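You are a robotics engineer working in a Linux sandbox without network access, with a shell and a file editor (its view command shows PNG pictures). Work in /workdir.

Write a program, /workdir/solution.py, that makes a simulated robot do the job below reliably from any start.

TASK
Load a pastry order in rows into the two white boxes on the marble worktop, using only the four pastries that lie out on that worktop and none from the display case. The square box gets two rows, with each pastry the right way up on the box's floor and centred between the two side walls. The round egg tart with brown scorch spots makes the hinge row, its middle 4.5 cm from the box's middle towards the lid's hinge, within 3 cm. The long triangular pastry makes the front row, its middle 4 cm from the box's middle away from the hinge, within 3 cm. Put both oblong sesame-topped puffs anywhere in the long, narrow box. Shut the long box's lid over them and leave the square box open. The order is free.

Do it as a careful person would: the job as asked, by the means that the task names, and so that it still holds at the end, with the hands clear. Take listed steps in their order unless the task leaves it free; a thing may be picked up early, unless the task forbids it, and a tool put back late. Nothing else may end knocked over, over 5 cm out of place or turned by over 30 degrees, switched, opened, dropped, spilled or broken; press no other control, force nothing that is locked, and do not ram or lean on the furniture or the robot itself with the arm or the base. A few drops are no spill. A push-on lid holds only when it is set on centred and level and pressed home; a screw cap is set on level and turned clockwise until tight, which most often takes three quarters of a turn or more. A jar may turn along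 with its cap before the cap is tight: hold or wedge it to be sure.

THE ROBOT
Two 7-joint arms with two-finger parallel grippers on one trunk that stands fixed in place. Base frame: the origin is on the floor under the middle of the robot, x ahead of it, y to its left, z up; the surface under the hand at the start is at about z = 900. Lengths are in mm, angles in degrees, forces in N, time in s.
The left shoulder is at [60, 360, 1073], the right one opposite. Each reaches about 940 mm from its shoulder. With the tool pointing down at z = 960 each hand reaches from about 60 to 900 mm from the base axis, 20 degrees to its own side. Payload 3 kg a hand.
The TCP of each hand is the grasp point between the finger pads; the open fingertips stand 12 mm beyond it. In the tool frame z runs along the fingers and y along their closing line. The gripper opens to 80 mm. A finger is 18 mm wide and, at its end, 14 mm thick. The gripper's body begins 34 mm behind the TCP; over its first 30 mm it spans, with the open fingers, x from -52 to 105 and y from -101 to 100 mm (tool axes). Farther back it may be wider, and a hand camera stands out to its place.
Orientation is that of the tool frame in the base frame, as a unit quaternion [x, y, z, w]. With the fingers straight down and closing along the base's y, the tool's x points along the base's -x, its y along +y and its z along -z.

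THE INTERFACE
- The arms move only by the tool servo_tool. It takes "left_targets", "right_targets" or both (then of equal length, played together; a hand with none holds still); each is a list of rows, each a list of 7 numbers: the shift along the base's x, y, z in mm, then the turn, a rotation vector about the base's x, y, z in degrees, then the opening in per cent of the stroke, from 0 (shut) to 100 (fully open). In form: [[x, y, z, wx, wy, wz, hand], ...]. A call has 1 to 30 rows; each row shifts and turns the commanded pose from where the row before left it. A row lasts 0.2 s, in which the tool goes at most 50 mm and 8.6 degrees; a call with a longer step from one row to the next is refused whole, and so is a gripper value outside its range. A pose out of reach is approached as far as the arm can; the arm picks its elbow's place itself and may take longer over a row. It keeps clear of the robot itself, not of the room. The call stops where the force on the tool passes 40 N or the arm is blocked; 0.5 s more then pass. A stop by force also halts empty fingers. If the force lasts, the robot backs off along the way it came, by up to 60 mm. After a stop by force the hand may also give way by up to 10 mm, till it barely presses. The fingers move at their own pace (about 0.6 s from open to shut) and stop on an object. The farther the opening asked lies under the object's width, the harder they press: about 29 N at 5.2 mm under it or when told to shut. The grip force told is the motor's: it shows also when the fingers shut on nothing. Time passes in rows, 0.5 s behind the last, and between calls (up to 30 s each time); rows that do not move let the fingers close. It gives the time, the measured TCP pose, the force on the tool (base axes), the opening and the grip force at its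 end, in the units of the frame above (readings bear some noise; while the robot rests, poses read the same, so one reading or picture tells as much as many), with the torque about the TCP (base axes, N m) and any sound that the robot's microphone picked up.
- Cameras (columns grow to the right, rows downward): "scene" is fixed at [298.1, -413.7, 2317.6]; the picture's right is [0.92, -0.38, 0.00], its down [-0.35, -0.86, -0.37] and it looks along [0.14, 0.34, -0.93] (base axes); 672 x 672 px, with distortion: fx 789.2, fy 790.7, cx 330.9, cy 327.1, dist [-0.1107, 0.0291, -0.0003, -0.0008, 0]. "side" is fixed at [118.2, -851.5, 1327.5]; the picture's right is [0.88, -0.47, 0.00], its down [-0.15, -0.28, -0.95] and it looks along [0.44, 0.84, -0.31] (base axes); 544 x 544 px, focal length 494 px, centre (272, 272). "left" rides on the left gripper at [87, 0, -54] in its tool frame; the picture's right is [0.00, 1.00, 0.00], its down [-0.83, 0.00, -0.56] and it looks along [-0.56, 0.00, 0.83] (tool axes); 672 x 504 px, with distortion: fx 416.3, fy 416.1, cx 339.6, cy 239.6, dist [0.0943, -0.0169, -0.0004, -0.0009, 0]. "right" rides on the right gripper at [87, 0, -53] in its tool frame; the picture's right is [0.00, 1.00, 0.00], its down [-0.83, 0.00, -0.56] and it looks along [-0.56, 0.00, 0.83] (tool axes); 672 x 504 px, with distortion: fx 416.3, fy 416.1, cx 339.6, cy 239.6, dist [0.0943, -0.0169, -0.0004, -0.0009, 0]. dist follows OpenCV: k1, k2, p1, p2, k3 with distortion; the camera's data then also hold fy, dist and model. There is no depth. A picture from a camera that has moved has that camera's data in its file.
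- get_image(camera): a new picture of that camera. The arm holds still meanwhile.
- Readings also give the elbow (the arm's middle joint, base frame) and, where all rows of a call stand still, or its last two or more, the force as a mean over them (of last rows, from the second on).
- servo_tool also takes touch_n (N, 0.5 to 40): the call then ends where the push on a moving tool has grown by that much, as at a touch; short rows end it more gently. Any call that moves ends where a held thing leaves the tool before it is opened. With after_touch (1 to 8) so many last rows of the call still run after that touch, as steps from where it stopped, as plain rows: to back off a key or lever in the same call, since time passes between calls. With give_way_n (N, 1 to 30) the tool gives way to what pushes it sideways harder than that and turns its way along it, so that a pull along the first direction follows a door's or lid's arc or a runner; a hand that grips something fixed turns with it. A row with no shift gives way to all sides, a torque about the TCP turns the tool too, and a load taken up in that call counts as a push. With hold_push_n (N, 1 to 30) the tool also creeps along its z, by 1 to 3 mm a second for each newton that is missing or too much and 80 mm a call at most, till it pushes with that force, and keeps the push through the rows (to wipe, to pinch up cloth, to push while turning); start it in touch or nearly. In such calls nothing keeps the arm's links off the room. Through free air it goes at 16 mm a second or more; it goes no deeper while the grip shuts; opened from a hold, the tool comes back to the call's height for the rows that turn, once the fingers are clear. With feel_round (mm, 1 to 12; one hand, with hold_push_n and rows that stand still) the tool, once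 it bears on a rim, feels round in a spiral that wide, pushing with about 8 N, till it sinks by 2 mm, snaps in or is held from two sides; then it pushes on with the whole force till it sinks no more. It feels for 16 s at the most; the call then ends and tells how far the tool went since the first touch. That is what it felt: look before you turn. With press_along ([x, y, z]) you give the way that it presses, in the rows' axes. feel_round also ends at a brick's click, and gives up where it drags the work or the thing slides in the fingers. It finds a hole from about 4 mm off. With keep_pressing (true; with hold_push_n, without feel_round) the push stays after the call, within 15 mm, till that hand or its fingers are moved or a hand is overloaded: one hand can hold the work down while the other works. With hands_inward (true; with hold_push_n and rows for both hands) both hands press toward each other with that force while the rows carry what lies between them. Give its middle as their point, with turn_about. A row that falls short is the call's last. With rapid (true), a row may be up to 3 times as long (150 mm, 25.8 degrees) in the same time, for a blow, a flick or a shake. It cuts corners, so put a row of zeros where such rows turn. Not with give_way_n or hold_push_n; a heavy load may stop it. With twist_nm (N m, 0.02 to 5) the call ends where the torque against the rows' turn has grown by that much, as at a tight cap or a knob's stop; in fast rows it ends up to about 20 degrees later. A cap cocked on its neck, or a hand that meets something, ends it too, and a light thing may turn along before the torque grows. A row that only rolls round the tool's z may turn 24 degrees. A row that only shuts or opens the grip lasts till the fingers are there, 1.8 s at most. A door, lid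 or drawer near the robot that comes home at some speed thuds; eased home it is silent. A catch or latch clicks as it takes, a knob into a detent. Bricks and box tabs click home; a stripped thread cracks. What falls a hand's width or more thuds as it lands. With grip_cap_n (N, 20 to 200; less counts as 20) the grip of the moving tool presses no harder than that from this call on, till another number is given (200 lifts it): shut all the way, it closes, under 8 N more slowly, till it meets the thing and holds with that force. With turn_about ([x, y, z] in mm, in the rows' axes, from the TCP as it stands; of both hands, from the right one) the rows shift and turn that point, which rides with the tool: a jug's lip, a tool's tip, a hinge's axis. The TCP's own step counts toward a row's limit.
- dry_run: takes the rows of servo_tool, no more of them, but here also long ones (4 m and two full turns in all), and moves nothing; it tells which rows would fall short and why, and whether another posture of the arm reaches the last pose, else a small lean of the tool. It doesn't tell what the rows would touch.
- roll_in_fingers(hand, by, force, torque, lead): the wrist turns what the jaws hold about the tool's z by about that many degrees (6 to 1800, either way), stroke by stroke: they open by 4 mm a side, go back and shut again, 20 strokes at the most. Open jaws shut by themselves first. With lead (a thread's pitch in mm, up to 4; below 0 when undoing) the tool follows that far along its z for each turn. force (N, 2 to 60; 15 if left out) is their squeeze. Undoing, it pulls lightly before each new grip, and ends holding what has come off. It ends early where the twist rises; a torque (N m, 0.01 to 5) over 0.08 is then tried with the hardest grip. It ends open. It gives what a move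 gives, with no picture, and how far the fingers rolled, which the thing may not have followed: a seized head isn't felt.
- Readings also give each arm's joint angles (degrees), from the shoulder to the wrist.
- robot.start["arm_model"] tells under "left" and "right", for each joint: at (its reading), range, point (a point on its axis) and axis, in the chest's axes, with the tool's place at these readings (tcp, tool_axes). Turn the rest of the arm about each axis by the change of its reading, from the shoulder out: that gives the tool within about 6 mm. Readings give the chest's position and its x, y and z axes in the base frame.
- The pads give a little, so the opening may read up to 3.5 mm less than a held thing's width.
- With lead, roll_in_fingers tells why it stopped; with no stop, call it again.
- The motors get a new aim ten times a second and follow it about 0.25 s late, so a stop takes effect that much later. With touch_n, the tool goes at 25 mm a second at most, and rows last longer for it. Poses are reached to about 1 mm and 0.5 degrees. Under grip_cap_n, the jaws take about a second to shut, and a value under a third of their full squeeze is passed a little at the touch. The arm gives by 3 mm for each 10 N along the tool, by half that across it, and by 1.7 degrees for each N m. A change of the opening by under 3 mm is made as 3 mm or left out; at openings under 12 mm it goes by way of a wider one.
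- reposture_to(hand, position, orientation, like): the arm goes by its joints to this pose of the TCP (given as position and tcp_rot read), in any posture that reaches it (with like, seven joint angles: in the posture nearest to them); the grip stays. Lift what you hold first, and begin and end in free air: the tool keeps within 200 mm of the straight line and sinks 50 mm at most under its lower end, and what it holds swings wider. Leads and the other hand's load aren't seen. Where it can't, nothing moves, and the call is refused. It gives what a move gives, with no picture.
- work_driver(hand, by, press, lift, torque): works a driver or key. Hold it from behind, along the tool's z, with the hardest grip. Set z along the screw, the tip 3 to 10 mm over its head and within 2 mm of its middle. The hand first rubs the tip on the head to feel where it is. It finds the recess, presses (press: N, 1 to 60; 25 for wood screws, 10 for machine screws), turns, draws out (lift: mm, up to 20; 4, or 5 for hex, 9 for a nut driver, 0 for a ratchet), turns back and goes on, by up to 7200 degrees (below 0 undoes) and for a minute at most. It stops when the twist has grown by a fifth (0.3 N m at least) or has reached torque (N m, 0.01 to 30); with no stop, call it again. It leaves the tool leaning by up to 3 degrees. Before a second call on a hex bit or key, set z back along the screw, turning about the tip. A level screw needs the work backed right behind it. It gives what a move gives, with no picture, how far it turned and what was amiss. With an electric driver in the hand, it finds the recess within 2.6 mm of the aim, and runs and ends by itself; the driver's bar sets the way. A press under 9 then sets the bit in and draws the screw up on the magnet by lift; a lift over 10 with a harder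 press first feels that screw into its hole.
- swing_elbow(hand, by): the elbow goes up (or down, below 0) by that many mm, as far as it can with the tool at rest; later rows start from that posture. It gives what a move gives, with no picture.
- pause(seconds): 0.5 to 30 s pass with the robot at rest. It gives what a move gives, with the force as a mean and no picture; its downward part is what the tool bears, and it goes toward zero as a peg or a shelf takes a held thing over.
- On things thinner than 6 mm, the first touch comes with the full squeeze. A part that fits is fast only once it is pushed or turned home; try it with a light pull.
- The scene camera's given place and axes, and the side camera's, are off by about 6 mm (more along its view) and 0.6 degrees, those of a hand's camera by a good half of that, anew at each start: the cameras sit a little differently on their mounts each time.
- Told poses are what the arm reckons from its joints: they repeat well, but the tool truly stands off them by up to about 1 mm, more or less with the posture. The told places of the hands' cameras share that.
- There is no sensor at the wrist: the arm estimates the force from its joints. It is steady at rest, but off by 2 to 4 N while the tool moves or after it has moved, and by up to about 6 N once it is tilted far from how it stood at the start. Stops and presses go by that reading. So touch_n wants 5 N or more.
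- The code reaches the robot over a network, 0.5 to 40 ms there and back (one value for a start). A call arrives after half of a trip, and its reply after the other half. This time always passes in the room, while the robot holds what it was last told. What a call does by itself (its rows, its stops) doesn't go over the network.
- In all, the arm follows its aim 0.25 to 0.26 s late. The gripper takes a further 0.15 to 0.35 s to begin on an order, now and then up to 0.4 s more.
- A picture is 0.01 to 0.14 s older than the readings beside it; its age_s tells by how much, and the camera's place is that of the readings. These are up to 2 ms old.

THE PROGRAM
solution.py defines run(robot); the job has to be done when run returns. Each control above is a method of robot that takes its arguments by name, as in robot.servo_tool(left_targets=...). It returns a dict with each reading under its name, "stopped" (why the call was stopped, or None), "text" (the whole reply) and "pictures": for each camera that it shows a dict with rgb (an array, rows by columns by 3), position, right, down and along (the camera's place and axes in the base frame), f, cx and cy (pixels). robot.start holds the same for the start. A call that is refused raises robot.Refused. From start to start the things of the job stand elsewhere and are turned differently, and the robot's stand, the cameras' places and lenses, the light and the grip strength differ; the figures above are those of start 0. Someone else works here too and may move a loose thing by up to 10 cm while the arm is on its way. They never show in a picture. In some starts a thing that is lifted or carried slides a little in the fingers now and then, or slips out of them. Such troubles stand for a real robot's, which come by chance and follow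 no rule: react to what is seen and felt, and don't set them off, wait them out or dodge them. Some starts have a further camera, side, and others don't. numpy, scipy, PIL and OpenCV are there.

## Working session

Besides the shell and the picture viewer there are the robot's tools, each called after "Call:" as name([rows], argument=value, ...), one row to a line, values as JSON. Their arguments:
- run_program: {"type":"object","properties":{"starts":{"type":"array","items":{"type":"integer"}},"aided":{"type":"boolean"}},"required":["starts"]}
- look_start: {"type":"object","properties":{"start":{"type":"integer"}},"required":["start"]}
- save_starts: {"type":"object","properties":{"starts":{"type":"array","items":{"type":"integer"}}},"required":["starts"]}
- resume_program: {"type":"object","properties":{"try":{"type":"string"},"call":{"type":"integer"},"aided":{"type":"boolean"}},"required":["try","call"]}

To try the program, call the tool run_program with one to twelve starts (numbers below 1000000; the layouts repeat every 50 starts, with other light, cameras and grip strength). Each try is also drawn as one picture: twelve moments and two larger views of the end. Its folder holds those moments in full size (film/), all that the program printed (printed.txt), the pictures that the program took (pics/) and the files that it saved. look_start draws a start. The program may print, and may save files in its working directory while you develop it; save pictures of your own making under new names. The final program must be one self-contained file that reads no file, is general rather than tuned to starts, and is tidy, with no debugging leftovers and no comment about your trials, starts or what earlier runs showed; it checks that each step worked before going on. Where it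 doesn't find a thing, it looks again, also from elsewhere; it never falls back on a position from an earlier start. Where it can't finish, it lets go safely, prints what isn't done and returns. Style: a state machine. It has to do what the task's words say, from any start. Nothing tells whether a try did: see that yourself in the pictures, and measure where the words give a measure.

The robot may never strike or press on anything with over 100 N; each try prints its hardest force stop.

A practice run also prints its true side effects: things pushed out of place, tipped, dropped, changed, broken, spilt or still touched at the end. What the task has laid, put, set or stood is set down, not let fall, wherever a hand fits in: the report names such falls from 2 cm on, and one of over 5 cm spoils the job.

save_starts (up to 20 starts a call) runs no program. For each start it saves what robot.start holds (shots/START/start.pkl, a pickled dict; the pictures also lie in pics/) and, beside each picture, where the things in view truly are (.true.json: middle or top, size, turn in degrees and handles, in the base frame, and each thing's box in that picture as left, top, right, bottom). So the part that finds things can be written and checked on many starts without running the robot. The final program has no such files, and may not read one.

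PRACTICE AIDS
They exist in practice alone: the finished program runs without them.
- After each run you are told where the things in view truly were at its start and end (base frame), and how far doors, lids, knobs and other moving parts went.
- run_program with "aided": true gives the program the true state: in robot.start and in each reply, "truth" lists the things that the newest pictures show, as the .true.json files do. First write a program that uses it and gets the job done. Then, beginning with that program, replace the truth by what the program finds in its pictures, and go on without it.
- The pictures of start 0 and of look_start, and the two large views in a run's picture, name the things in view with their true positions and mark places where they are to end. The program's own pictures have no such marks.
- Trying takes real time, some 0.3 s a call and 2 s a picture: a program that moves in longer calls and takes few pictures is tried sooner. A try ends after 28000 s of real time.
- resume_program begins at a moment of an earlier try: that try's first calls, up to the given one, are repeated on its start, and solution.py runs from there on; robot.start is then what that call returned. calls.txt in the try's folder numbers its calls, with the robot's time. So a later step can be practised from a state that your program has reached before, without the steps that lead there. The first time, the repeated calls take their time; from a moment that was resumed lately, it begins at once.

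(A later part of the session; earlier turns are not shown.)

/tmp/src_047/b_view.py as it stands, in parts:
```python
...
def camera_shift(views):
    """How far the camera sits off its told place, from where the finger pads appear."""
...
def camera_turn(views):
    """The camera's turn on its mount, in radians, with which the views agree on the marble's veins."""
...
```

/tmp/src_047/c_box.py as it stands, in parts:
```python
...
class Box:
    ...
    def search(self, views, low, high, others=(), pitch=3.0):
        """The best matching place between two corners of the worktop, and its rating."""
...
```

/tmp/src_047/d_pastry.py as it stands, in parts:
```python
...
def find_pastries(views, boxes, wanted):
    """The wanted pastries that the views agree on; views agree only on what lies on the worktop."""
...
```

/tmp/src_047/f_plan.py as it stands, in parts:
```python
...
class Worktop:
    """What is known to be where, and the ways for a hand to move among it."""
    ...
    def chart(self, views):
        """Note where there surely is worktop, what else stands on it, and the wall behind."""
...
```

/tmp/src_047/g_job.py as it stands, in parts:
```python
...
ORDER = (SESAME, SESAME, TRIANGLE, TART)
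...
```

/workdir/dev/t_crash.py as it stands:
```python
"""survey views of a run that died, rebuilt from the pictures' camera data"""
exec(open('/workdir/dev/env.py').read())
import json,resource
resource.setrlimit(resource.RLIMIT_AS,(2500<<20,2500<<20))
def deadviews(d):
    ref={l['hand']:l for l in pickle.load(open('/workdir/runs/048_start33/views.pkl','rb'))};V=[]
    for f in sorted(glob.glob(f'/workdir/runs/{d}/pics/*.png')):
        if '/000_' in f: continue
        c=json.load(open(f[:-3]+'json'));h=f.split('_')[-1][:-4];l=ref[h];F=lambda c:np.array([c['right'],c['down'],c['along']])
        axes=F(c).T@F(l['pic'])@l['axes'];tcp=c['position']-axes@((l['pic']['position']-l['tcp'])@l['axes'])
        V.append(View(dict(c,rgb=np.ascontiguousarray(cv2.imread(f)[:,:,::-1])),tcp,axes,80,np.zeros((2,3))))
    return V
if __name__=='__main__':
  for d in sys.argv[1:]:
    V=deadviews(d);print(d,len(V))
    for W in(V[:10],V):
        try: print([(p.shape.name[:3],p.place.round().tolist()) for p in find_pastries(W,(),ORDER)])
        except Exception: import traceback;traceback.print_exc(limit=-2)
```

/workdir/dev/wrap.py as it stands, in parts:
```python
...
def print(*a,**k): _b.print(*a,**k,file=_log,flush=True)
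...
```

```bash
cd /workdir; cat src/f_plan.py
```

```text
# ---------------------------------------------------------------- the worktop

class Load:
    """A pastry in the hand: its pose in the tool frame, and the pattern that it showed when gripped."""

    BLURS = (9.0, 2.5)

    def __init__(self, shape, foot, yaw, view):
        self.shape = shape
        self.origin, self.axes = (foot - view.tcp) @ view.axes, view.axes.T @ spin(UP, yaw)
        self.seat, self.level = self.origin, self.axes[:, 2]
        pixels = np.argwhere(cv2.erode(view.free, disc(12))[::8, ::8])[:, ::-1] * 8
        points = (view.eye - foot + view.rays(pixels)[:, None] * np.arange(25, 170)[:, None]) @ spin(UP, yaw)
        distances = np.maximum(shape.distance(points), 0)
        near = (distances.min(1) < 8) & (sample(cv2.dilate(view.baked, disc(14)), pixels) > 0)
        if near.sum() < 50:
            raise Trouble(f"the {shape.name} does not show between the fingers")
        self.points = points[near, distances[near].argmin(1)]
        self.pattern = {blur: sample(view.detail(blur), pixels[near]) for blur in self.BLURS}

    @property
    def steady(self):
        """Whether the pastry has neither tilted nor sunk much since it was gripped."""
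        return self.level @ self.axes[:, 2] > math.cos(math.radians(14)) and (self.seat - self.origin) @ self.level < 9

    def distance(self, points):
        return self.shape.distance((points - self.origin) @ self.axes).min()

    def track(self, view, top):
        """Follow the pastry's slide and tilt between the fingers. Tells whether it is still seen there."""
        details = {blur: view.detail(blur) for blur in self.BLURS}
        shown = np.flatnonzero(~top.hides((self.points @ self.axes.T + self.origin) @ view.axes.T + view.tcp - 4 * UP, view.eye))

        def moved(changes):
            turns = spin((0, 1, 0), changes[:, 3]) @ spin(UP, changes[:, 4])
            return changes[:, :3] + turns @ self.origin, turns @ self.axes

        def rate(changes, blur, chosen=shown):
            origins, axes = moved(changes)
            pixels = view.pixel((self.points[chosen] @ axes.transpose(0, 2, 1) + origins[:, None]) @ view.axes.T + view.tcp)
            seen, pattern = sample(details[blur], pixels), self.pattern[blur][chosen]
            return seen @ pattern / (norm(seen) * norm(pattern) + 1e-6) - abs(changes).sum(1) / 400

        coarse, fine = self.BLURS
        seeds = np.array(list(itertools.product(range(-16, 17, 2), (-2, 0, 2), range(0, 13, 2), range(-24, 25, 4), (0,))), float)
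        seed = best_of(lambda c: rate(c, coarse, shown[::1 + len(shown) // 300]), seeds)
        rough, likeness = climb(lambda c: rate(c, coarse), seed, [1, 1, 1, 2, 2], 2)
        exact, rating = climb(lambda c: rate(c, fine), rough, [0.4, 0.4, 0.4, 0.8, 0.8], 2)
        if likeness > 0.55:
            (self.origin,), (self.axes,) = moved((exact if rating > 0.4 else rough)[None])
        return likeness > 0.55

    def pose_for(self, place, floor, like):
        """The hand's pose, leaning like the given one, that sets the pastry down at a place."""
        pose = like.copy()
        if self.shape is not TART:
            pose[3] += wrap(place[2] - bearing(tool_axes(pose) @ self.axes[:, 0]), 180)
        middle = self.shape.size[2] / 2 * UP
        pose[:3] = np.r_[place[:2], floor + 1] + middle - tool_axes(pose) @ (self.origin + self.axes @ middle)
        pose[2] = max(pose[2], like[2])
        return pose


def lattice(start, goal, pitch, spread):
    """Poses all round two given ones, turned like them or in between; with a spread, also beyond them and upright."""
    turns = list(between([start, goal], np.inf, pitch / 1.5)[:, 3:])
    if spread:
        turns += [turn * [1, 0, 0] for turn in turns] + [end[3:] + [side * spread, 0, 0] for end in (start, goal) for side in (-1, 1)]
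    spots = [level_grid(np.minimum(start, goal) - 220, np.maximum(start, goal) + 250, pitch, z) for z in (105, 200, 270, 355)]
    exits = [shifted(end, far * way) for end in (start, goal) for far in (30, 70, 120, 180)
             for way in (UP, *(heading(end[3] + turn) for turn in range(0, 360, 45)))]
    return np.array(exits + [(*spot, *turn) for spot in np.reshape(spots, (-1, 3)) for turn in turns])


class Worktop:
    """What is known to be where, and the ways for a hand to move among it."""

    def __init__(self):
        self.square, self.long = Box("square box", 180, 180, 50, 115), Box("long box", 190, 100, 52, 98)
        self.boxes = (self.square, self.long)
        self.pastries = []
        self.clutter = np.zeros((0, 3))
        self.feet = np.zeros((0, 3))
        self.ahead = 0.0

    def find_wall(self, views):
        """Direction and distance of the wall, from the dark joint along its foot."""
        grid = level_grid(self.feet.min(0) - 100, self.feet.max(0) + 450, 4, 0)
        dark, looks = np.zeros((2, *grid.shape[:2]))
        for view in views:
            seen = view.shows(view.free, grid)
            dark += seen * np.tanh(sample(cv2.morphologyEx(view.shade, cv2.MORPH_BLACKHAT, disc(5)), view.pixel(grid)) / 0.3)
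            looks += seen
        lines = []
        for ahead in bearing(self.feet.min(0) + self.feet.max(0)) + np.arange(-40, 40, 0.4):
            front = (self.feet @ heading(ahead)).min()
            steps = np.maximum((grid @ heading(ahead) - front - 400) // 4, 0).astype(int).ravel()
            profile = np.bincount(steps, dark.ravel()) / (np.bincount(steps, looks.ravel()) + 300)
            contrast = profile[5:-4] - np.maximum(profile[1:-8], profile[9:])
            lines.append((contrast.max(), ahead, front + 422 + 4 * contrast.argmax()))
        return max(lines)[1:]

    def chart(self, views):
        """Note where there surely is worktop, what else stands on it, and the wall behind."""
        frames = [placed(box.wire(box.lid, 10)[0], box.place) for box in self.boxes]
        things = np.vstack([p.skin for p in self.pastries] + frames)
        self.feet = np.vstack([self.feet, things[things[:, 2] < TABLE + 5]])
        self.ahead, wall = self.find_wall(views)
        wall = max(wall - 15, (things @ heading(self.ahead)).max() + 60)
        found = [placed(np.array([(wall, y, z) for y in range(-800, 800, 30) for z in range(0, 400, 30)]), (0, 0, self.ahead))]
        low, high = self.feet.min(0) - 300, self.feet.max(0) + 300
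        found += [self.carve(views, [view.dark | view.baked for view in views], level_grid(low, high, 6, z), 3) for z in (30, 55, 80)]
        found += [self.carve(views, [view.red for view in views], level_grid(low, high, 6, z), 0) for z in (12, 26)]
        found = np.vstack(found)
        self.clutter = found[(KDTree(things).query(found)[0] > 15) & ~np.any([box.covers(found, 5) for box in self.boxes], axis=0)
                             & (found @ heading(self.ahead) > (self.feet @ heading(self.ahead)).min() - 40)]

    def carve(self, views, masks, grid, least):
        """The outline of the points that nearly all views show within their masks, less the known pastries."""
        points = grid.reshape(-1, 3)
        looks, hits = np.zeros((2, len(points)))
        for view, mask in zip(views, masks):
            mask = cv2.dilate(mask, disc(2))
            for pastry in self.pastries:
                cv2.fillConvexPoly(mask, cv2.convexHull(np.int32(view.pixel(pastry.skin).clip(-2000, 2000))), 0)
            seen = view.shows(view.free, points) & ~self.square.hides(points, view.eye) & ~self.long.hides(points, view.eye)
            looks += seen
            hits += seen & view.shows(mask, points)
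        solid = cv2.morphologyEx(np.uint8(hits > 0.74 * looks).reshape(grid.shape[:2]), cv2.MORPH_OPEN, disc(least))
        return grid[solid > cv2.erode(solid, disc(1))]

    def move_box(self, box, place):
        """Take a box to stand at another place, and with it what lies inside."""
        for pastry in self.pastries:
            if box.covers(pastry.foot, -15):
                spot = placed(box.local(pastry.foot)[None], place)[0]
                pastry.expect(np.r_[spot[:2], pastry.place[2] + wrap(place[2] - box.place[2])])
        box.place = place

    def others(self, box):
        return [other for other in self.boxes if other is not box]

    def hides(self, points, eye):
        """Which of the points of one thing the boxes or the clutter hide from the eye."""
        near = self.clutter[rod_distance(self.clutter, points.mean(0), eye) < 100]
        return np.any([*(box.hides(points, eye) for box in self.boxes), *(rod_distance(near[:, None], points, eye) < 11)], axis=0)

    def supports(self, places, margin):
        """Whether places lie on the worktop by a margin: near where things were seen, and not in front of them all."""
        feet, spots = (points[..., :2] @ spin(UP, self.ahead)[:2, :2] for points in (self.feet, places))
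        return np.minimum(spots - feet.min(0) + [0, 130], feet.max(0) - spots + [90, 130]).min(-1) > margin

    def obstacles(self, without=None):
        """Points of all that a hand must keep off, but for one pastry or for one box's lid."""
        parts = [self.clutter] + [p.skin for p in self.pastries if p is not without]
        return np.vstack(parts + [box.skin(box.panels(box.lid)[:4 if box is without else 6]) for box in self.boxes])

    def route(self, arm, start, goal, obstacles, load=None):
        """Poses that lead from start to goal in straight lines; a load stays low and over the worktop."""
        ends = np.array([start, goal])
        own = np.maximum(arm.clearance(ends, arm.gap, obstacles, load), -8)

        def clear(poses):
            needed = (own - 2 + norm(poses[:, None, :3] - ends[:, :3]) / 12).min(1)
            return arm.clearance(poses, arm.gap, obstacles, load) >= np.minimum(needed, 16)

        def cheapest(poses, reach, toll):
            poses = np.vstack([ends, poses])
            tree = KDTree(poses * [1, 1, 1, 1.5, 1.5, 1.5])
            legs = tree.sparse_distance_matrix(tree, reach, output_type="coo_matrix")
            risks = self.risk(poses[:, :3]) if load else np.ones(len(poses))
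            legs.data = (legs.data + toll) * (risks[legs.row] + risks[legs.col])
            return poses[cheapest_path(legs.tocsr(), lambda a, b: clear(between(poses[[a, b]], 18, 8)[1:]).all())]

        path = cheapest(np.zeros((0, 6)), np.inf, 1)
        for pitch, spread in ((90, 0), (55, 0), (55, 40))[bool(load):]:
            if len(path) == 0:
                poses = lattice(start, goal, pitch, spread)
                path = cheapest(poses[clear(poses)], 2 * pitch + 5, 5)
        if len(path) == 0:
            raise Trouble(f"no free way for the {arm.hand} hand")
        return cheapest(path[1:-1], np.inf, 60)

    def risk(self, points):
        """How bad it would be to lose a pastry at each of the points."""
        return (points[:, 2] - TABLE) / 200 + 3 * ~self.supports(points, 0) + sum(0.3 * box.covers(points, 30) for box in self.boxes)

    def viewpoint(self, arms, points, distances, views, lowest):
        """The arm and pose that best show the points, from another side than the given views do."""
        middle, obstacles, options = points.mean(0), self.obstacles(), []
        for arm in arms:
            poses = np.array([(0, 0, 0, yaw, pitch, 0) for yaw in range(0, 360, 30) for pitch in (-15, 5, 25)], float)
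            poses = np.array([arm.wound(shifted(pose, middle - tool_axes(pose) @ (CAMERA + GAZE * distance)))
                              for pose in poses for distance in distances])
            for pose in poses[(arm.clearance(poses, OPEN, obstacles) > 25) & (poses[:, 2] > lowest)]:
                axes = tool_axes(pose)
                eye = pose[:3] + axes @ CAMERA
                fresh = min([norm(axes @ GAZE - view.frame[2]) for view in views] + [0.6])
                effort = norm(pose - arm.aim) / 4000 + norm(eye - middle) / 1000
                options.append((fresh - self.hides(points, eye).mean() - effort, arm, pose))
        if not options:
            raise Trouble("no place to look from")
        return max(options, key=lambda option: option[0])[1:]


# ---------------------------------------------------------------- plans

class Means(Enum):
    LIFT = auto()
    PUSH = auto()
    DRAG = auto()


@dataclass(frozen=True)
class Grip:
    """Where the fingers go in a pastry's frame, their openings, and the heights, turns and leans that will do."""
    means: Means
    x: float
    y: float
    heights: tuple
    wide: float
    release: float
    snug: float = 0
    holding: float = 0
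    turns: tuple = (0, 180)
    rolls: tuple = (0,)

    @cached_property
    def holds(self):
        """(cost, (pitch, roll)), the surest hold first."""
        return sorted((abs(pitch) / 6 + abs(roll), (pitch, roll)) for pitch in PITCHES for roll in self.rolls)

    def pose(self, place, z, turn, hold):
        return np.r_[placed(np.array([[self.x, self.y, 0]]), place)[0, :2], z, place[2] + turn, hold]

    def run_up(self, place):
        """How the fingers travel before a push meets the pastry."""
        return 6.0 * heading(place[2] + self.turns[0]) * (self.means is Means.PUSH)


def pushing(shape, way, gap=34):
    """The grip in which the sides of both fingers touch a pastry to push it that way."""
    faces = np.array([(9, side * (gap / 2 + y), 0) for side in (-1, 1) for y in (0, 12)]) @ spin(UP, -way)
    back = next(d for d in range(120, 0, -1) if shape.beyond((faces - d * heading(way))[:, :2]).min() < 0)
    return Grip(Means.PUSH, *(-back * heading(way))[:2], (22, 27), gap, gap, turns=(way, way + 180))


PITCHES = (0, -5, -9, -13, -18, -25, -33, 8, 16, 25, 33, 42, 52)
ROLLS, ALL_ROUND = (0, -5, 5, -10, 10), tuple(range(0, 360, 15))
LIFTS = {SESAME: Grip(Means.LIFT, 0, 0, (20, 23), wide=52, release=52, snug=47, holding=41.6, rolls=ROLLS),
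         TART: Grip(Means.LIFT, 0, 0, (21, 24), wide=80, release=77, snug=73, holding=65.3, turns=ALL_ROUND),
         TRIANGLE: Grip(Means.LIFT, -6, 0, (14, 16), wide=80, release=77, snug=75, holding=64.8, turns=(3.5, 183.5), rolls=ROLLS[:3])}
PUSHES = {SESAME: [pushing(SESAME, way) for way in (90, -90)] + [pushing(SESAME, way, 20) for way in (0, 180)],
          TART: [pushing(TART, way) for way in range(0, 360, 45)],
          TRIANGLE: [pushing(TRIANGLE, way) for way in (90, -90)]}
DRAGS = {SESAME: Grip(Means.DRAG, 0, 0, (44,), wide=20, release=20),
         TART: Grip(Means.DRAG, 0, 0, (40,), wide=24, release=24, turns=ALL_ROUND),
         TRIANGLE: Grip(Means.DRAG, 0, -8, (44,), wide=16, release=16, turns=ALL_ROUND)}


def way_out(pose, boxed=False):
    """The poses by which a hand rises from a pastry; it looks from the last of them."""
    return np.array([pose, shifted(pose, 30 * UP), shifted(pose, 30 * UP + (55 * UP if boxed else -40 * tool_axes(pose)[:, 2]))])


def tightness(room):
    return np.where(room < 0.5, np.inf, np.maximum(9 - room, 0) ** 2 / 8)


@dataclass
class Stand:
    """A hand's pose at a pastry that lies at a place."""
    cost: float
    arm: Arm
    hold: tuple
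    pose: np.ndarray
    place: np.ndarray


@dataclass
class Move:
    """A pastry's move, into its box (boxed) or to another place; the cost includes the moves that must follow."""
    cost: float
    pastry: Pastry
    grip: Grip
    pick: Stand
    put: Stand
    boxed: bool

    def place_under(self, pose):
        """The place over which the pastry is while the hand has this pose."""
        return self.pick.place + (pose - self.pick.pose)[[0, 1, 3]]


class Planner:
    """Finds the next move for one pastry."""

    def __init__(self, top, arms, pastry):
        self.top, self.arms, self.pastry, self.shape = top, arms, pastry, pastry.shape
        self.grip, self.obstacles = LIFTS[pastry.shape], top.obstacles(pastry)

    @cached_property
    def targets(self):
        """Free places in its box at which the pastry may be set down, each with a cost."""
        if self.shape is SESAME:
            box, options = self.top.long, [(side * x, 0, 90, abs(x - 37) / 4) for side in (-1, 1) for x in (37, 40, 33)]
        elif self.shape is TART:
            box, options = self.top.square, [(x, y, 90, abs(x) / 2 + (45 - y) / 3) for x in (0, -8, 8) for y in (45, 40, 35)]
        else:
            box, options = self.top.square, [(0, -21, turn, 0) for turn in (0, 180)]
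        places = [(np.r_[box.at(x, y)[:2], box.place[2] + turn], cost) for x, y, turn, cost in options]
        return [(place, cost) for place, cost in places if self.elbow_room(place) > 0]

    def stand(self, arm, grip, hold, places, gap, boxed=False, near=None):
        """The cheapest way to stand at any of the places with this hold, or None."""
        turns = [turn for turn in grip.turns if not boxed or abs(wrap(turn, 180)) < 20]
        heights = grip.heights[0] + np.arange(0, 10, 3) if boxed else grip.heights
        options = [(cost + (z - heights[0]) / 2, arm.wound(grip.pose(place, floor_at(place, self.top.boxes) + z, turn, hold)), place)
                   for (place, cost), turn, z in itertools.product(places, turns, heights)]
        if near is not None:
            options = [min(options, key=lambda option: norm(option[1] - near))]
        costs, poses, places = map(np.array, zip(*options))
        if norm(poses[:, :2] - arm.shoulder[:2]).min() > 880:
            return None
        room = arm.clearance(poses, gap, self.obstacles)
        costs = costs + np.array([arm.winding(pose) for pose in poses]) ** 4 + (30 - room) / 40
        costs += sum(abs(poses[:, 3] - failed.pose[3]) < 40 for failed in self.pastry.failures if failed.arm is arm and not boxed)
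        best, limit = None, np.inf
        for i in np.argsort(costs + tightness(room)):
            if costs[i] + tightness(room[i]) >= limit:
                break
            way = way_out(poses[i], boxed)
            cost = costs[i] + tightness(arm.clearance(between(way, 14, 10), gap, self.obstacles).min())
            if cost < limit and not boxed:
                cost += self.blindness(way[0 if grip.means is Means.LIFT else 1], places[i])
            if cost < limit:
                best, limit = Stand(cost, arm, hold, poses[i], places[i]), cost
        return best

    def blindness(self, pose, place):
        """The cost of the boxes hiding the pastry's near half from the hand's camera."""
        skin, eye = placed(self.shape.skin, place), pose[:3] + tool_axes(pose) @ CAMERA
        hidden = self.top.hides(skin[np.argsort(norm(skin - eye))[:len(skin) // 2]], eye).mean()
        return 20 * hidden ** 2 if hidden < 0.5 else np.inf

    def pick(self, arm, grip, hold, near=None):
        place = self.pastry.place - grip.run_up(self.pastry.place)
        return self.stand(arm, grip, hold, [(place, 0)], grip.wide, near=near)

    def put(self, arm, hold):
        return self.stand(arm, self.grip, hold, self.targets, self.grip.release, boxed=True)

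    def cheapest(self, grip, stand, spread):
        """What stand(arm, hold) gives for the holds that cost at most a spread more than each arm's best."""
        found = []
        for arm in self.arms:
            limit = np.inf
            for cost, hold in grip.holds:
                cost += 2 * sum(failed.arm is arm and failed.hold == hold for failed in self.pastry.failures)
                if cost < limit and (option := stand(arm, hold)):
                    option.cost += cost
                    limit = min(limit, option.cost + spread)
                    found.append(option)
        return sorted(found, key=lambda option: option.cost)

    @cached_property
    def puts(self):
        return self.cheapest(self.grip, self.put, 4) if self.targets else []

    def direct(self):
        """The move that brings the pastry into its box in one go, or None."""
        best, limit = None, np.inf
        for put in self.puts:
            if put.cost < limit and (pick := self.pick(put.arm, self.grip, put.hold)) and pick.cost + put.cost < limit:
                limit = pick.cost + put.cost
                best = Move(limit, self.pastry, self.grip, pick, put, True)
        return best

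    def slide(self, grip, pick, place, margin):
        """The move that slides the pastry straight to a place, or None if something is in the way."""
        turn = pick.pose[3] - pick.place[2]
        start, end = (grip.pose(p, pick.pose[2], turn, pick.hold) for p in (self.pastry.place, place))
        room = pick.arm.clearance(between([start, *way_out(end)], 12, 6), grip.release, self.obstacles).min()
        gaps = [self.elbow_room(p) for p in np.linspace(self.pastry.place, place, 12)]
        if room > 0.5 and min(gaps) > min(gaps[0] - 1, margin):
            put = Stand(tightness(room) + 3 * (grip.means is Means.DRAG), pick.arm, pick.hold, end, place)
            return Move(pick.cost + put.cost, self.pastry, grip, pick, put, False)
        return None

    def elbow_room(self, place):
        low = self.obstacles[self.obstacles[:, 2] < TABLE + 40]
        return self.shape.beyond(((low - np.r_[place[:2], 0]) @ spin(UP, place[2]))[:, :2]).min()

    def landing(self, move, load):
        """The poses that take the carried pastry down to the nearest roomy spot; none if there is no such spot."""
        arm, options = move.pick.arm, []
        for far, way in [(0, 0), *itertools.product((30, 60, 90, 130), range(0, 360, 30))]:
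            over = shifted(arm.aim, far * heading(way))
            place = move.place_under(over)
            room, floor = self.elbow_room(place), floor_at(place, self.top.boxes)
            if room > 7 and self.top.supports(place, 20):
                down = at_height(over, move.pick.pose[2] + floor - floor_at(move.pick.place, self.top.boxes))
                cost = far + 3 * max(25 - room, 0) + 15 * (floor - TABLE)
                options += [(cost, [shifted(arm.aim, 40 * UP), shifted(over, 40 * UP), down]),
                            (cost + 60, [over, down])] if far else [(cost, [down])]
        for _, poses in sorted(options, key=lambda option: option[0]):
            if arm.clearance(between([arm.aim, *poses], 14, 10)[1:], self.grip.release, self.obstacles, load).min() > 0.5:
                return poses
        return []

    def nudge(self, spot):
        """The move that pushes the pastry, which lies in its box, up to a spot; or None."""
        place = self.pastry.place
        grip = max(PUSHES[self.shape], key=lambda g: g.run_up(place) @ (spot - self.pastry.foot))
        picks = self.cheapest(grip, lambda arm, hold: self.pick(arm, grip, hold), 1)
        goal = np.r_[spot[:2], place[2] + wrap(self.top.square.place[2] - place[2], 180) * (self.shape is TRIANGLE)]
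        return next(filter(None, (self.slide(grip, pick, goal, -3) for pick in picks)), None)

    def staging(self):
        """A move to a place on the worktop from where the pastry can go into its box, or None."""
        start = self.pastry.place
        puts = [put for arm in self.arms for put in [p for p in self.puts if p.arm is arm][:4]]
        grips = [self.grip, *PUSHES[self.shape], DRAGS[self.shape]]
        picks = [(grip, pick) for grip in grips
                 for pick in self.cheapest(grip, lambda arm, hold, g=grip: self.pick(arm, g, hold), 1)[:3]]
        steps = [(far / 40 + abs(turn) / 20, far * heading(start[2] + way) + turn * UP)
                 for far in (25, 45, 70, 100, 130, 170, 220, 280) for way in range(0, 360, 15)
                 for turn in ((0,) if self.shape is TART else (0, -20, 20, -45, 45, 90))]
        best, limit = None, np.inf
        for cost, step in sorted(steps, key=lambda s: s[0]) if puts and picks else ():
            place = start + step
            if cost + min(p.cost for p in puts) + min(p.cost for _, p in picks) >= limit:
                break
            if not self.top.supports(place, 20) or self.elbow_room(place) < 12:
                continue
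            onward = [(put, self.stand(put.arm, self.grip, put.hold, [(place, 0)], self.grip.wide + 10)) for put in puts]
            cost += min((put.cost + 3 * pick.cost for put, pick in onward if pick), default=np.inf)
            for grip, pick in picks:
                if cost + pick.cost >= limit:
                    continue
                if grip.means is Means.LIFT:
                    put = self.stand(pick.arm, grip, pick.hold, [(place, 0)], grip.release)
                    move = put and Move(pick.cost + put.cost, self.pastry, grip, pick, put, False)
                else:
                    ahead = grip.means is Means.DRAG or abs(wrap(bearing(step) - bearing(grip.run_up(start)))) < 16
                    move = ahead and step[2] == 0 and self.slide(grip, pick, place, 4)
                if move and cost + move.cost < limit:
                    move.cost += cost
                    best, limit = move, move.cost
        return best
```

```bash
cd /workdir; cat src/g_job.py
```

```text
def plan_stroke(arms, box, tips, slack, alongs, obstacles):
    """An arm and the poses in which its fingertips, side by side along the hinge, pass points in a box's frame."""
    options = []
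    for arm, along, turn, lean in itertools.product(arms, alongs, (90, -90), (0, -15, 15, 30)):
        first = arm.wound(np.r_[box.at(along, 0), box.place[2] + turn, lean * turn / 90, 0])
        poses = np.array([np.r_[tip, first[3:]] for tip in placed(np.add(tips, [along, 0, 0]), box.place)])
        cost = tightness((arm.clearance(poses, STROKE_GAP, obstacles) + slack).min()) + abs(along) / 20 + abs(lean) / 10
        options.append((cost + arm.winding(first) ** 2 + norm(first[:3] - arm.shoulder) / 500, arm, poses))
    cost, arm, poses = min(options, key=lambda option: option[0])
    if cost == np.inf:
        raise Trouble(f"no room for a hand at the {box.name}")
    return arm, poses


def plan_shutting(top, arms):
    """The stroke that sweeps the long box's lid down from behind."""
    box = top.long
    sweep = [(box.lid, 16, 45), (box.lid, 16, 0)] + [(angle, 1.5, 0) for angle in np.linspace(box.lid, 0, 11)]
    tips = [box.hinge + np.array([0, -LID_LEVER, off]) @ spin((1, 0, 0), angle) + [0, 8, 10 + rise] for angle, off, rise in sweep]
    return plan_stroke(arms, box, tips, [-4] * (len(tips) - 2) + [8, 8], (0, -25, 25, -55, 55), top.obstacles(box))


def plan_drawing(top, arms):
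    """The stroke that draws the square box forward by the inside of its front wall."""
    tips = [(0, y - top.square.half_depth, z) for y, z in ((20, 110), (20, 50), (11 - DRAW, 50), (20 - DRAW, 50))]
    return plan_stroke(arms, top.square, tips, [0, 0, 12, 12], (0,), top.obstacles())


# ---------------------------------------------------------------- the job

ORDER = (SESAME, SESAME, TRIANGLE, TART)
ROWS = {TART: 45.0, TRIANGLE: -42.0}
LID_LEVER, LID_SHUT, DRAW, STROKE_GAP = 88.0, 4, 33.0, 34.0
EASY, AWKWARD = 16, 24


class State(Enum):
    SURVEY = auto()
    MEASURE = auto()
    CHOOSE = auto()
    MAKE_ROOM = auto()
    APPROACH = auto()
    GRIP = auto()
    SLIDE = auto()
    CARRY = auto()
    SET_DOWN = auto()
    PUT_BACK = auto()
    RELEASE = auto()
    LOCATE = auto()
    SHUT = auto()
    CHECK = auto()
    RECOVER = auto()
    FINISH = auto()
    END = auto()


PATIENCE = {State.SURVEY: 5, State.CHOOSE: 50, State.CHECK: 4, State.RECOVER: 8}


class Job:
    """The state machine. Each state is a method that does one step, checks it and names the next state."""

    def __init__(self, robot):
        self.robot, self.top = robot, Worktop()
        self.arms = [Arm(robot, hand) for hand in HANDS]
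        self.views, self.trail, self.visits = [], [], Counter()
        self.move = self.load = self.failed = None
        self.box_in_doubt = False

    def run(self):
        state = State.SURVEY
        while state is not State.END:
            self.visits[state] += 1
            if self.visits[state] > PATIENCE.get(state, math.inf):
                state = State.FINISH
            try:
                state = getattr(self, state.name.lower())()
            except Exception as trouble:  # Whatever went wrong, the hands must still let go and come clear.
                print(f"{state.name}: {trouble}")
                self.failed, state = state, State.END if state is State.FINISH else State.RECOVER

    # ------------------------------------------------------------ moving

    def park(self, arm):
        if norm(arm.aim - arm.lookout(45)) > 20:
            if self.top.pastries:
                self.travel(arm, arm.lookout(45), alone=False)
            else:
                arm.swing(arm.lookout(45))

    def travel(self, arm, goal, alone=True):
        for other in self.arms:
            if alone and other is not arm:
                self.park(other)
        arm.swing(*between(self.top.route(arm, arm.aim, goal, self.top.obstacles()), 150, 90)[1:])

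    def carrying_stops(self):
        """The poses at which a lifted pastry is looked at on its way; one comes just short of each box wall."""
        move = self.move
        start, goal = way_out(move.pick.pose)[2], way_out(move.put.pose, move.boxed)[2]
        way = between(self.top.route(move.pick.arm, start, goal, self.top.obstacles(move.pastry), self.load), 170, 90)
        stops = [shifted(move.pick.pose, 16 * UP), start]
        for leg in zip(way, way[1:]):
            poses = between(leg, 8, 90)
            near = np.any([box.covers(poses[:, :3], 55) for box in self.top.boxes], axis=0)
            stops += [pose for pose in poses[:-1][near[1:] > near[:-1]] if norm(pose - leg[0]) > 30] + [leg[1]]
        return stops

    def bring(self, pose):
        """Take the held pastry to a pose: exactly straight when low, and by the joints in free air."""
        arm = self.move.pick.arm
        if min(arm.aim[2], pose[2]) < TABLE + 65:
            arm.go(pose, GENTLE * 1.5)
        else:
            arm.swing(pose)

    def stroke(self, arm, poses, touch):
        """Pass the fingertips through poses, easing into the last, and rise. Tells whether nothing stopped them."""
        self.travel(arm, poses[0])
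        arm.jaws(STROKE_GAP)
        stopped = any(arm.follow(pose, speed, touch) for pose, speed in zip(poses[1:], [GENTLE] * (len(poses) - 2) + [8]))
        arm.go(shifted(arm.aim, 50 * UP), BRISK)
        return not stopped

    def withdraw(self):
        """Set down what is held right where the hand is, and take both hands up out of the way."""
        if self.load:
            arm, self.load = self.move.pick.arm, None
            with suppress(self.robot.Refused):
                arm.lower(at_height(arm.aim, self.move.pick.pose[2] + FLOOR), GENTLE)
                arm.jaws(self.move.grip.release)
            self.move.pastry.expect(np.r_[arm.tcp[:2], self.move.pastry.place[2]])
        for arm in self.arms:
            with suppress(Trouble, self.robot.Refused):
                if arm.tcp[2] < TABLE + 65:
                    arm.jaws(min(arm.asked + 10, OPEN))
                    arm.follow(way_out(arm.aim)[2], GENTLE, 2 * TOUCH)
                self.park(arm)

    def setback(self, state):
        """Note that the move failed, so that the next plan prefers another hold."""
        self.move.pastry.failures.append(self.move.pick)
        return state

    # ------------------------------------------------------------ looking

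    def inspect(self, points, distances, views, lowest=TABLE):
        arm, pose = self.top.viewpoint(self.arms, points, distances, views, lowest)
        self.travel(arm, pose)
        arm.jaws(OPEN)
        return arm.look()

    def go_round(self, box, distances, lowest=TABLE):
        views = []
        for _ in range(3):
            views.append(self.inspect(placed(box.wire(0, 15)[0], box.place), distances, views, lowest))
        return views

    def measure_box(self, box, distances, lowest=TABLE):
        """Update a box's place from new views all round it. Gives the views."""
        views = self.go_round(box, distances, lowest)
        place, rating = box.fit(views, box.place, self.top.others(box))
        if rating < 0.35:
            place, rating = box.search(views, box.place - 250, box.place + 250, self.top.others(box))
        if rating < 0.25:
            raise Trouble(f"the {box.name} is not in sight")
        self.top.move_box(box, place)
        return views

    def confirm_box(self, box, view, least=0.24):
        """Refine a box's place from one close view. Tells whether it stands about where it was thought to."""
        place, rating = box.fit([view], box.place, self.top.others(box), blurs=(2.0, 0.8), pull=0.003)
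        if rating > 0.24:
            self.top.move_box(box, place)
        return rating > least

    def sight(self, pastry, view, within, least=0.35):
        """Update the pastry's place from a view. Tells whether it was there to be seen."""
        others = [p.place for p in self.top.pastries if p is not pastry]
        fits = [(*s.fit(form, pastry.place, within), s.weight, form)
                for s in silhouettes(view, self.top.boxes) for form in (pastry.shape, pastry.shape.upturned)]
        fits = [fit for fit in fits if fit[1] > (least if fit[3] is pastry.form else 0.6)
                and all(math.dist(fit[0][:2], other[:2]) > 30 for other in others)]
        if fits:
            place, _, weight, pastry.form = max(fits, key=lambda fit: fit[1])
            pastry.see(place, weight)
        return bool(fits)

    def glimpse(self, pastry, view):
        """Whether a view that shows too little of the pastry's outline at least has it where it should be."""
        skin = pastry.skin
        shown = view.shows(view.free, skin) & ~self.top.hides(skin, view.eye)
        return (shown & view.shows(view.baked, skin)).mean() > max(0.68 * shown.mean(), 0.1)

    def take_stock(self):
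        """Find the pastries and the clutter in the views; what lies under the shut lid stays as it is."""
        covered = [p for p in self.top.pastries if self.lid_is_shut() and p.shape is SESAME]
        found = find_pastries(self.views, self.top.boxes, ORDER[len(covered):])
        for pastry, known in itertools.product(found, self.top.pastries):
            if norm(pastry.foot - known.foot) < 30:
                pastry.failures = known.failures
        self.top.pastries = covered + found
        self.top.chart(self.views)

    def holds_well(self, view):
        return self.move.pick.arm.holds() and self.load.track(view, self.top) and self.load.steady

    # ------------------------------------------------------------ progress

    def box_for(self, pastry):
        return self.top.long if pastry.shape is SESAME else self.top.square

    def inside(self, pastry):
        return self.box_for(pastry).covers(pastry.foot, -15)

    def packed(self, pastry, within=None):
        if pastry.shape is SESAME:
            return self.inside(pastry)
        off = math.dist(pastry.place[:2], self.top.square.at(0, ROWS[pastry.shape])[:2])
        return off < (within or (18 if pastry.shape is TART else 11)) and not pastry.misturned

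    def lid_is_shut(self):
        return self.top.long.lid <= LID_SHUT

    def plan(self, pastries):
        """The next move for any of some pastries of one kind, or None."""
        planners, moves = [Planner(self.top, self.arms, pastry) for pastry in pastries], []
        for planner in planners:
            if self.inside(planner.pastry) and (nudge := planner.nudge(self.top.square.at(0, ROWS[planner.shape]))):
                return nudge
        for way in (Planner.direct, Planner.staging):
            if all(move.cost > EASY for move in moves):
                moves += filter(None, map(way, planners))
        return min(moves, key=lambda move: move.cost, default=None)

    def room_would_help(self, pastries):
        """Whether the square box can be drawn forward, and that makes an awkward or impossible move easier."""
        box, place, cost = self.top.square, self.top.square.place, self.move.cost if self.move else np.inf
        if not pastries or cost < AWKWARD or self.visits[State.MAKE_ROOM]:
            return False
        around = self.top.obstacles(box)
        around = around[~box.covers(around, 1)]
        self.top.move_box(box, box.forward(DRAW))
        move = not box.covers(around, 8).any() and self.top.supports(box.place, 60) and self.plan(pastries)
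        self.top.move_box(box, place)
        return bool(move) and move.cost < cost - 6

    # ------------------------------------------------------------ states

    def survey(self):
        """Look over the whole worktop from high up with both hands' cameras."""
        views, turn = {}, 7 * (self.visits[State.SURVEY] - 1)
        for arm in self.arms:
            self.park(arm)
            arm.jaws(OPEN)
        for arm in self.arms:
            views[arm] = arm.pan([arm.lookout(angle + turn) for angle in (-35, -5, 25, 55, 80 - turn)])
            if not arm.mount.any():
                arm.mount[0] = camera_shift(views[arm][:3])
        places = np.array([p.place[:2] for p in find_pastries(sum(views.values(), []), (), ORDER) + self.top.pastries])
        if len(places) == 0:
            raise Trouble("no pastry in sight")
        for arm in self.arms:
            poses = [arm.lookout(angle + turn, from_behind=True) for angle in (-35, -10, 15, 40, 65)]
            views[arm] += arm.pan([pose for pose in poses if norm(places - pose[:2]).min() < 300])
            arm.mount[1] += camera_turn(views[arm])
        self.views = sum(views.values(), [])
        for i, box in enumerate(self.top.boxes[:1 if self.lid_is_shut() else 2]):
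            place, _ = box.search(self.views, places.min(0) - 250, places.max(0) + 350, self.top.boxes[:i])
            if place is None:
                raise Trouble(f"the {box.name} is not in sight")
            box.place = place
        self.take_stock()
        return State.MEASURE

    def measure(self):
        """Take a closer look at the open boxes, and count the pastries."""
        for box in self.top.boxes[:1 if self.lid_is_shut() else 2]:
            self.views += self.measure_box(box, (300, 380), lowest=TABLE + 250)
        self.take_stock()
        self.views = []
        return State.CHOOSE if len(self.top.pastries) == len(ORDER) or self.visits[State.SURVEY] > 2 else State.SURVEY

    def choose(self):
        """Plan the next step: the puffs, the lid over them, the front row, and then the hinge row."""
        puffs = sum(pastry.shape is SESAME and self.packed(pastry) for pastry in self.top.pastries)
        if puffs == ORDER.count(SESAME) and not self.lid_is_shut() and self.visits[State.SHUT] < 3:
            return State.SHUT
        for shape in dict.fromkeys(ORDER):
            pastries = [p for p in self.top.pastries
                        if p.shape is shape and not self.packed(p) and not p.misturned and len(p.failures) < 12]
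            self.move = self.plan(pastries)
            if self.room_would_help(pastries):
                return State.MAKE_ROOM
            if self.move:
                return State.APPROACH
        return State.CHECK

    def make_room(self):
        """Draw the square box forward a little, so that its lid overhangs less of what is behind it."""
        box = self.top.square
        if self.stroke(*plan_drawing(self.top, self.arms), TOUCH + 3):
            self.top.move_box(box, box.forward(DRAW))
        self.measure_box(box, (260, 320))
        return State.CHOOSE

    def approach(self):
        """Come down over the pastry in stages, each time looking whether it is where the hand is going."""
        move, arm, stage = self.move, self.move.pick.arm, 2
        planner = Planner(self.top, self.arms, move.pastry)
        self.travel(arm, way_out(move.pick.pose)[stage])
        arm.jaws(move.grip.wide)
        for _ in range(8):
            before, view = move.pick.pose, arm.look()
            seen = self.sight(move.pastry, view, *((110, 0.35) if stage == 2 else (20, 0.22))) or self.glimpse(move.pastry, view)
            pick = seen and planner.pick(arm, move.grip, move.pick.hold, near=before)
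            if not pick or norm(pick.pose - before) > (25 if stage == 2 else 8):
                arm.go(way_out(before)[2], BRISK)
                return self.setback(State.CHOOSE if seen else State.LOCATE)
            move.pick = pick
            stage -= norm(pick.pose - before) < 3 * stage
            arm.go(way_out(pick.pose)[max(stage, 1)], BRISK)
            if stage == 0:
                return State.GRIP if move.grip.means is Means.LIFT else State.SLIDE
        raise Trouble(f"the {move.pastry.shape.name} does not stay in one place")

    def grip(self):
        """Centre the pastry between the fingers, take hold of it and note how it looks there."""
        move, arm, pastry = self.move, self.move.pick.arm, self.move.pastry
        if not arm.lower(move.pick.pose, GENTLE):
            return self.setback(State.RELEASE)
        arm.jaws(move.grip.snug)
        seated = arm.wedge(move.grip.holding + pastry.oversize)
        if not seated or arm.pinch() < 0.6:
            pastry.oversize = np.clip(pastry.oversize + (-2 if seated else 1), -6, 3)
            return self.setback(State.RELEASE)
        across = heading(arm.pose[3] + 90)
        foot = np.r_[pastry.place[:2], floor_at(pastry.place, self.top.boxes)]
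        self.load = Load(pastry.form, foot + across * ((arm.tcp - foot) @ across), pastry.place[2], arm.look())
        self.trail = [move.pick.pose]
        return State.CARRY

    def slide(self):
        """Push the pastry along, or draw it with the fingertips resting lightly on its top."""
        move, arm = self.move, self.move.pick.arm
        if move.grip.means is Means.DRAG:
            touch, ready = 2 * TOUCH, arm.lower(shifted(move.pick.pose, 11 * UP), GENTLE) and arm.bear_down(2.5, 18)
        else:
            touch, ready = TOUCH, arm.lower(move.pick.pose, GENTLE)
        if not ready or not arm.lower(at_height(move.put.pose, arm.aim[2]), GENTLE, touch):
            return self.setback(State.RELEASE)
        move.pastry.expect(move.put.place)
        arm.go(shifted(arm.aim, -move.grip.run_up(move.put.place)), GENTLE)
        return State.RELEASE

    def carry(self):
        """Lift the pastry and take it to over its new place, seeing on the way that it comes along."""
        move, arm = self.move, self.move.pick.arm
        for i, pose in enumerate(self.carrying_stops()):
            if i > 0:
                if not self.holds_well(arm.look()):
                    return State.PUT_BACK
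                self.trail.insert(0, arm.aim)
            move.pastry.expect(move.place_under((arm.aim + pose) / 2))
            self.bring(pose)
        return State.SET_DOWN

    def set_down(self):
        """Lower the pastry in two stages, allowing for where the box stands and how the fingers hold it now."""
        move, arm, box = self.move, self.move.pick.arm, self.box_for(self.move.pastry)
        move.pastry.expect(move.put.place)
        for rise in (30, 0):
            view = arm.look()
            if not self.holds_well(view):
                return State.PUT_BACK
            # One close view may show too little of a box; it is doubted only until it has been measured anew.
            moved = rise and move.boxed and not self.confirm_box(box, view, 0.16) and not move.pastry.failures
            pose = self.load.pose_for(move.pastry.place, floor_at(move.put.place, self.top.boxes), move.put.pose)
            self.trail.insert(0, arm.aim)
            arm.go(at_height(pose, arm.aim[2]), GENTLE)
            if moved or not arm.lower(shifted(pose, rise * UP), GENTLE):
                self.box_in_doubt = move.boxed
                return State.PUT_BACK
        return State.RELEASE

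    def put_back(self):
        """Set down a pastry that cannot go on: close by if there is room, else back along the way it came."""
        move, arm = self.move, self.move.pick.arm
        planner, way = Planner(self.top, self.arms, move.pastry), []
        while arm.holds():
            if not way and len(self.trail) > 2 and not self.box_in_doubt:
                way = planner.landing(move, self.load)
            poses = way or self.trail
            pose = poses.pop(0)
            move.pastry.expect(move.place_under((arm.aim + pose) / 2))
            if not poses:
                arm.lower(shifted(pose, 3 * UP), GENTLE / 2)
                break
            self.bring(pose)
        move.pastry.oversize -= 0.6 * (move.pastry.oversize > -2)
        return self.setback(State.RELEASE)

    def release(self):
        """Open the fingers and rise clear of the pastry."""
        move, arm = self.move, self.move.pick.arm
        arm.jaws(move.grip.release)
        self.load = None
        if arm.tcp[2] < TABLE + 65:
            for pose in way_out(arm.aim, self.inside(move.pastry))[1:]:
                arm.go(pose, BRISK)
        return State.LOCATE

    def locate(self):
        """See where the pastry lies now, from up to three sides, and whether its box has stayed put."""
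        pastry, box, views = self.move.pastry, self.box_for(self.move.pastry), []
        if self.box_in_doubt:
            self.box_in_doubt = False
            self.measure_box(box, (260, 320))
        for distances in ((200, 260), (300, 380), (300, 380)):
            views.append(self.inspect(pastry.skin, distances, views))
            if self.inside(pastry) and len(views) == 1 and not self.confirm_box(box, views[0]):
                self.measure_box(box, (260, 320))
            if self.sight(pastry, views[-1], 130):
                return State.CHOOSE
        return State.SURVEY

    def shut(self):
        """Sweep the long box's lid down with the fingertips, and see how far it went."""
        box, others = self.top.long, [self.top.square]
        if self.visits[State.SHUT] == 1:
            box.lid = box.raised_lid(self.measure_box(box, (220, 280)), others)
        self.stroke(*plan_shutting(self.top, self.arms), TOUCH + 3 * self.visits[State.SHUT])
        views = self.go_round(box, (220, 280))
        angle = box.lowered_lid(views)
        box.lid = box.raised_lid(views, others) if angle is None else angle
        return State.CHOOSE

    def check(self):
        """Measure both rows in the square box once more."""
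        rows = [p for p in self.top.pastries if p.shape in ROWS and self.packed(p)]
        views = self.measure_box(self.top.square, (260, 320))
        for pastry in rows:
            clearest = sorted(views, key=lambda view: self.top.hides(pastry.skin, view.eye).mean())
            if not any(self.sight(pastry, view, 60) for view in clearest):
                return State.SURVEY
        return State.FINISH if all(map(self.packed, rows)) else State.CHOOSE

    def recover(self):
        """After a fault, put back what is held, clear the hands and look at everything afresh."""
        if self.load and self.failed is not State.PUT_BACK:
            return State.PUT_BACK
        self.withdraw()
        return self.setback(State.SURVEY) if self.move else State.SURVEY

    def finish(self):
        self.withdraw()
        undone = Counter(ORDER) - Counter(p.shape for p in self.top.pastries if self.packed(p, within=28))
        for shape, count in undone.items():
            print(f"Not done: {count} {shape.name} not in its place.")
        if not self.lid_is_shut():
            print("Not done: the long box's lid is not shut.")
        return State.END


def run(robot):
    Job(robot).run()
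```

```bash
cd /workdir; export OMP_NUM_THREADS=1 OPENBLAS_NUM_THREADS=1
for d in 040_start14 040_start23 048_start32 048_start34; do echo $d; ls runs/$d runs/$d/pics | tr '\n' ' '; echo; tail -4 runs/$d/calls.txt | cut -c1-200; done
cat > dev/t_crash2.py <<'E'
import faulthandler;faulthandler.enable()
exec(open('/workdir/dev/t_crash.py').read().split("if __name__")[0])
import time
def rss(): return resource.getrusage(resource.RUSAGE_SELF).ru_maxrss>>10
for d in sys.argv[1:]:
    V=deadviews(d);print(d,len(V),flush=True)
    L=[v for v in V[:5]];R=V[5:10]
    for W in (L,R):
        m=np.zeros((2,3))
        for v in W: v.mount=m
        m[0]=camera_shift(W[:3]);print('shift',m[0],rss(),flush=True)
    top=Worktop()
    places=np.array([p.place[:2] for p in find_pastries(L+R,(),ORDER)]);print(places.round().tolist(),rss(),flush=True)
    files=[f for f in sorted(glob.glob(f'/workdir/runs/{d}/pics/*.png')) if '/000_' not in f]
    for v,f in zip(V[10:],files[10:]):
        W=L if 'left' in f else R
        v.mount=W[0].mount;W.append(v)
    for W in (L,R):
        W[0].mount[1]+=camera_turn(W);print('turn',W[0].mount[1],rss(),flush=True)
    views=L+R
    for i,box in enumerate(top.boxes):
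        box.place,r=box.search(views,places.min(0)-250,places.max(0)+350,top.boxes[:i]);print(box.name,box.place,r,rss(),flush=True)
    top.pastries=find_pastries(views,top.boxes,ORDER);print(len(top.pastries),rss(),flush=True)
    top.chart(views);print('chart',len(top.clutter),rss(),flush=True)
E
timeout 560 python dev/t_crash2.py 048_start32 048_start34
```

```text
040_start14
runs/040_start14: out.txt pics printed.txt solution.py  runs/040_start14/pics: 000_left.json 000_left.png 000_right.json 000_right.png 000_scene.json 000_scene.png 000_side.json 000_side.png 009_left.json 009_left.png 012_left.json 012_left.png 016_left.json 016_left.png 019_left.json 019_left.png 023_left.json 023_left.png 029_right.json 029_right.png 032_right.json 032_right.png 036_right.json 036_right.png 039_right.json 039_right.png 043_right.json 043_right.png 049_left.json 049_left.png 052_left.json 052_left.png 056_left.json 056_left.png 059_left.json 059_left.png 066_right.json 066_right.png 069_right.json 069_right.png 073_right.json 073_right.png 
040_start23
runs/040_start23: out.txt pics printed.txt solution.py  runs/040_start23/pics: 000_left.json 000_left.png 000_right.json 000_right.png 000_scene.json 000_scene.png 000_side.json 000_side.png 009_left.json 009_left.png 012_left.json 012_left.png 016_left.json 016_left.png 019_left.json 019_left.png 023_left.json 023_left.png 029_right.json 029_right.png 032_right.json 032_right.png 036_right.json 036_right.png 039_right.json 039_right.png 043_right.json 043_right.png 049_left.json 049_left.png 052_left.json 052_left.png 056_left.json 056_left.png 063_right.json 063_right.png 066_right.json 066_right.png 070_right.json 070_right.png 082_right.json 082_right.png 087_right.json 087_right.png 091_right.json 091_right.png 097_right.json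 097_right.png 103_right.json 103_right.png 108_right.json 108_right.png 
048_start32
runs/048_start32: calls.txt film film.png out.txt pics printed.txt solution.py  runs/048_start32/pics: 000_left.json 000_left.png 000_right.json 000_right.png 000_scene.json 000_scene.png 000_side.json 000_side.png 009_left.json 009_left.png 012_left.json 012_left.png 016_left.json 016_left.png 019_left.json 019_left.png 023_left.json 023_left.png 029_right.json 029_right.png 032_right.json 032_right.png 036_right.json 036_right.png 039_right.json 039_right.png 043_right.json 043_right.png 049_left.json 049_left.png 052_left.json 052_left.png 056_left.json 056_left.png 063_right.json 063_right.png 066_right.json 066_right.png 075_left.json 075_left.png 080_left.json 080_left.png 088_left.json 088_left.png 093_left.json 093_left.png 097_left.json 097_left.png 114_right.json 114_right.png 
91 153.1 s reposture_to
92 154.7 s reposture_to
93 155.8 s pause
94 155.9 s get_image
048_start34
runs/048_start34: calls.txt film film.png out.txt pics printed.txt solution.py  runs/048_start34/pics: 000_left.json 000_left.png 000_right.json 000_right.png 000_scene.json 000_scene.png 000_side.json 000_side.png 014_left.json 014_left.png 017_left.json 017_left.png 021_left.json 021_left.png 024_left.json 024_left.png 028_left.json 028_left.png 034_right.json 034_right.png 037_right.json 037_right.png 041_right.json 041_right.png 044_right.json 044_right.png 048_right.json 048_right.png 054_left.json 054_left.png 057_left.json 057_left.png 061_left.json 061_left.png 064_left.json 064_left.png 071_right.json 071_right.png 074_right.json 074_right.png 078_right.json 078_right.png 088_left.json 088_left.png 
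71 120.2 s reposture_to
72 121.3 s pause
73 121.3 s get_image
74 125.2 s reposture_to
048_start32 21
shift [-3.88 -2.62 -1.81] 172
shift [-1.56  1.81 -4.44] 188
[[421.0, 154.0], [492.0, -153.0], [491.0, 471.0], [653.0, 449.0]] 246
turn [ 0.   -0.    0.01] 338
turn [0. 0. 0.] 338
square box [600.18 263.44 350.64] 0.4933687776187587 493
long box [625.82 -36.16 110.28] 0.5284176758088838 503
4 511
chart 1492 512
048_start34 18
shift [ 2.25 -0.88 -2.69] 540
shift [-2.31  3.94 -0.69] 555
[[455.0, -165.0], [650.0, 525.0], [518.0, 273.0], [505.0, -315.0]] 605
turn [-0. -0.  0.] 686
turn [-0.01 -0.   -0.  ] 686
square box [731.59 118.06 118.2 ] 0.4810911958054239 686
long box [ 722.31 -239.02  265.84] 0.4468802816040661 686
4 686
chart 1490 686tail: cannot open 'runs/040_start14/calls.txt' for reading: No such file or directory
tail: cannot open 'runs/040_start23/calls.txt' for reading: No such file or directory
```

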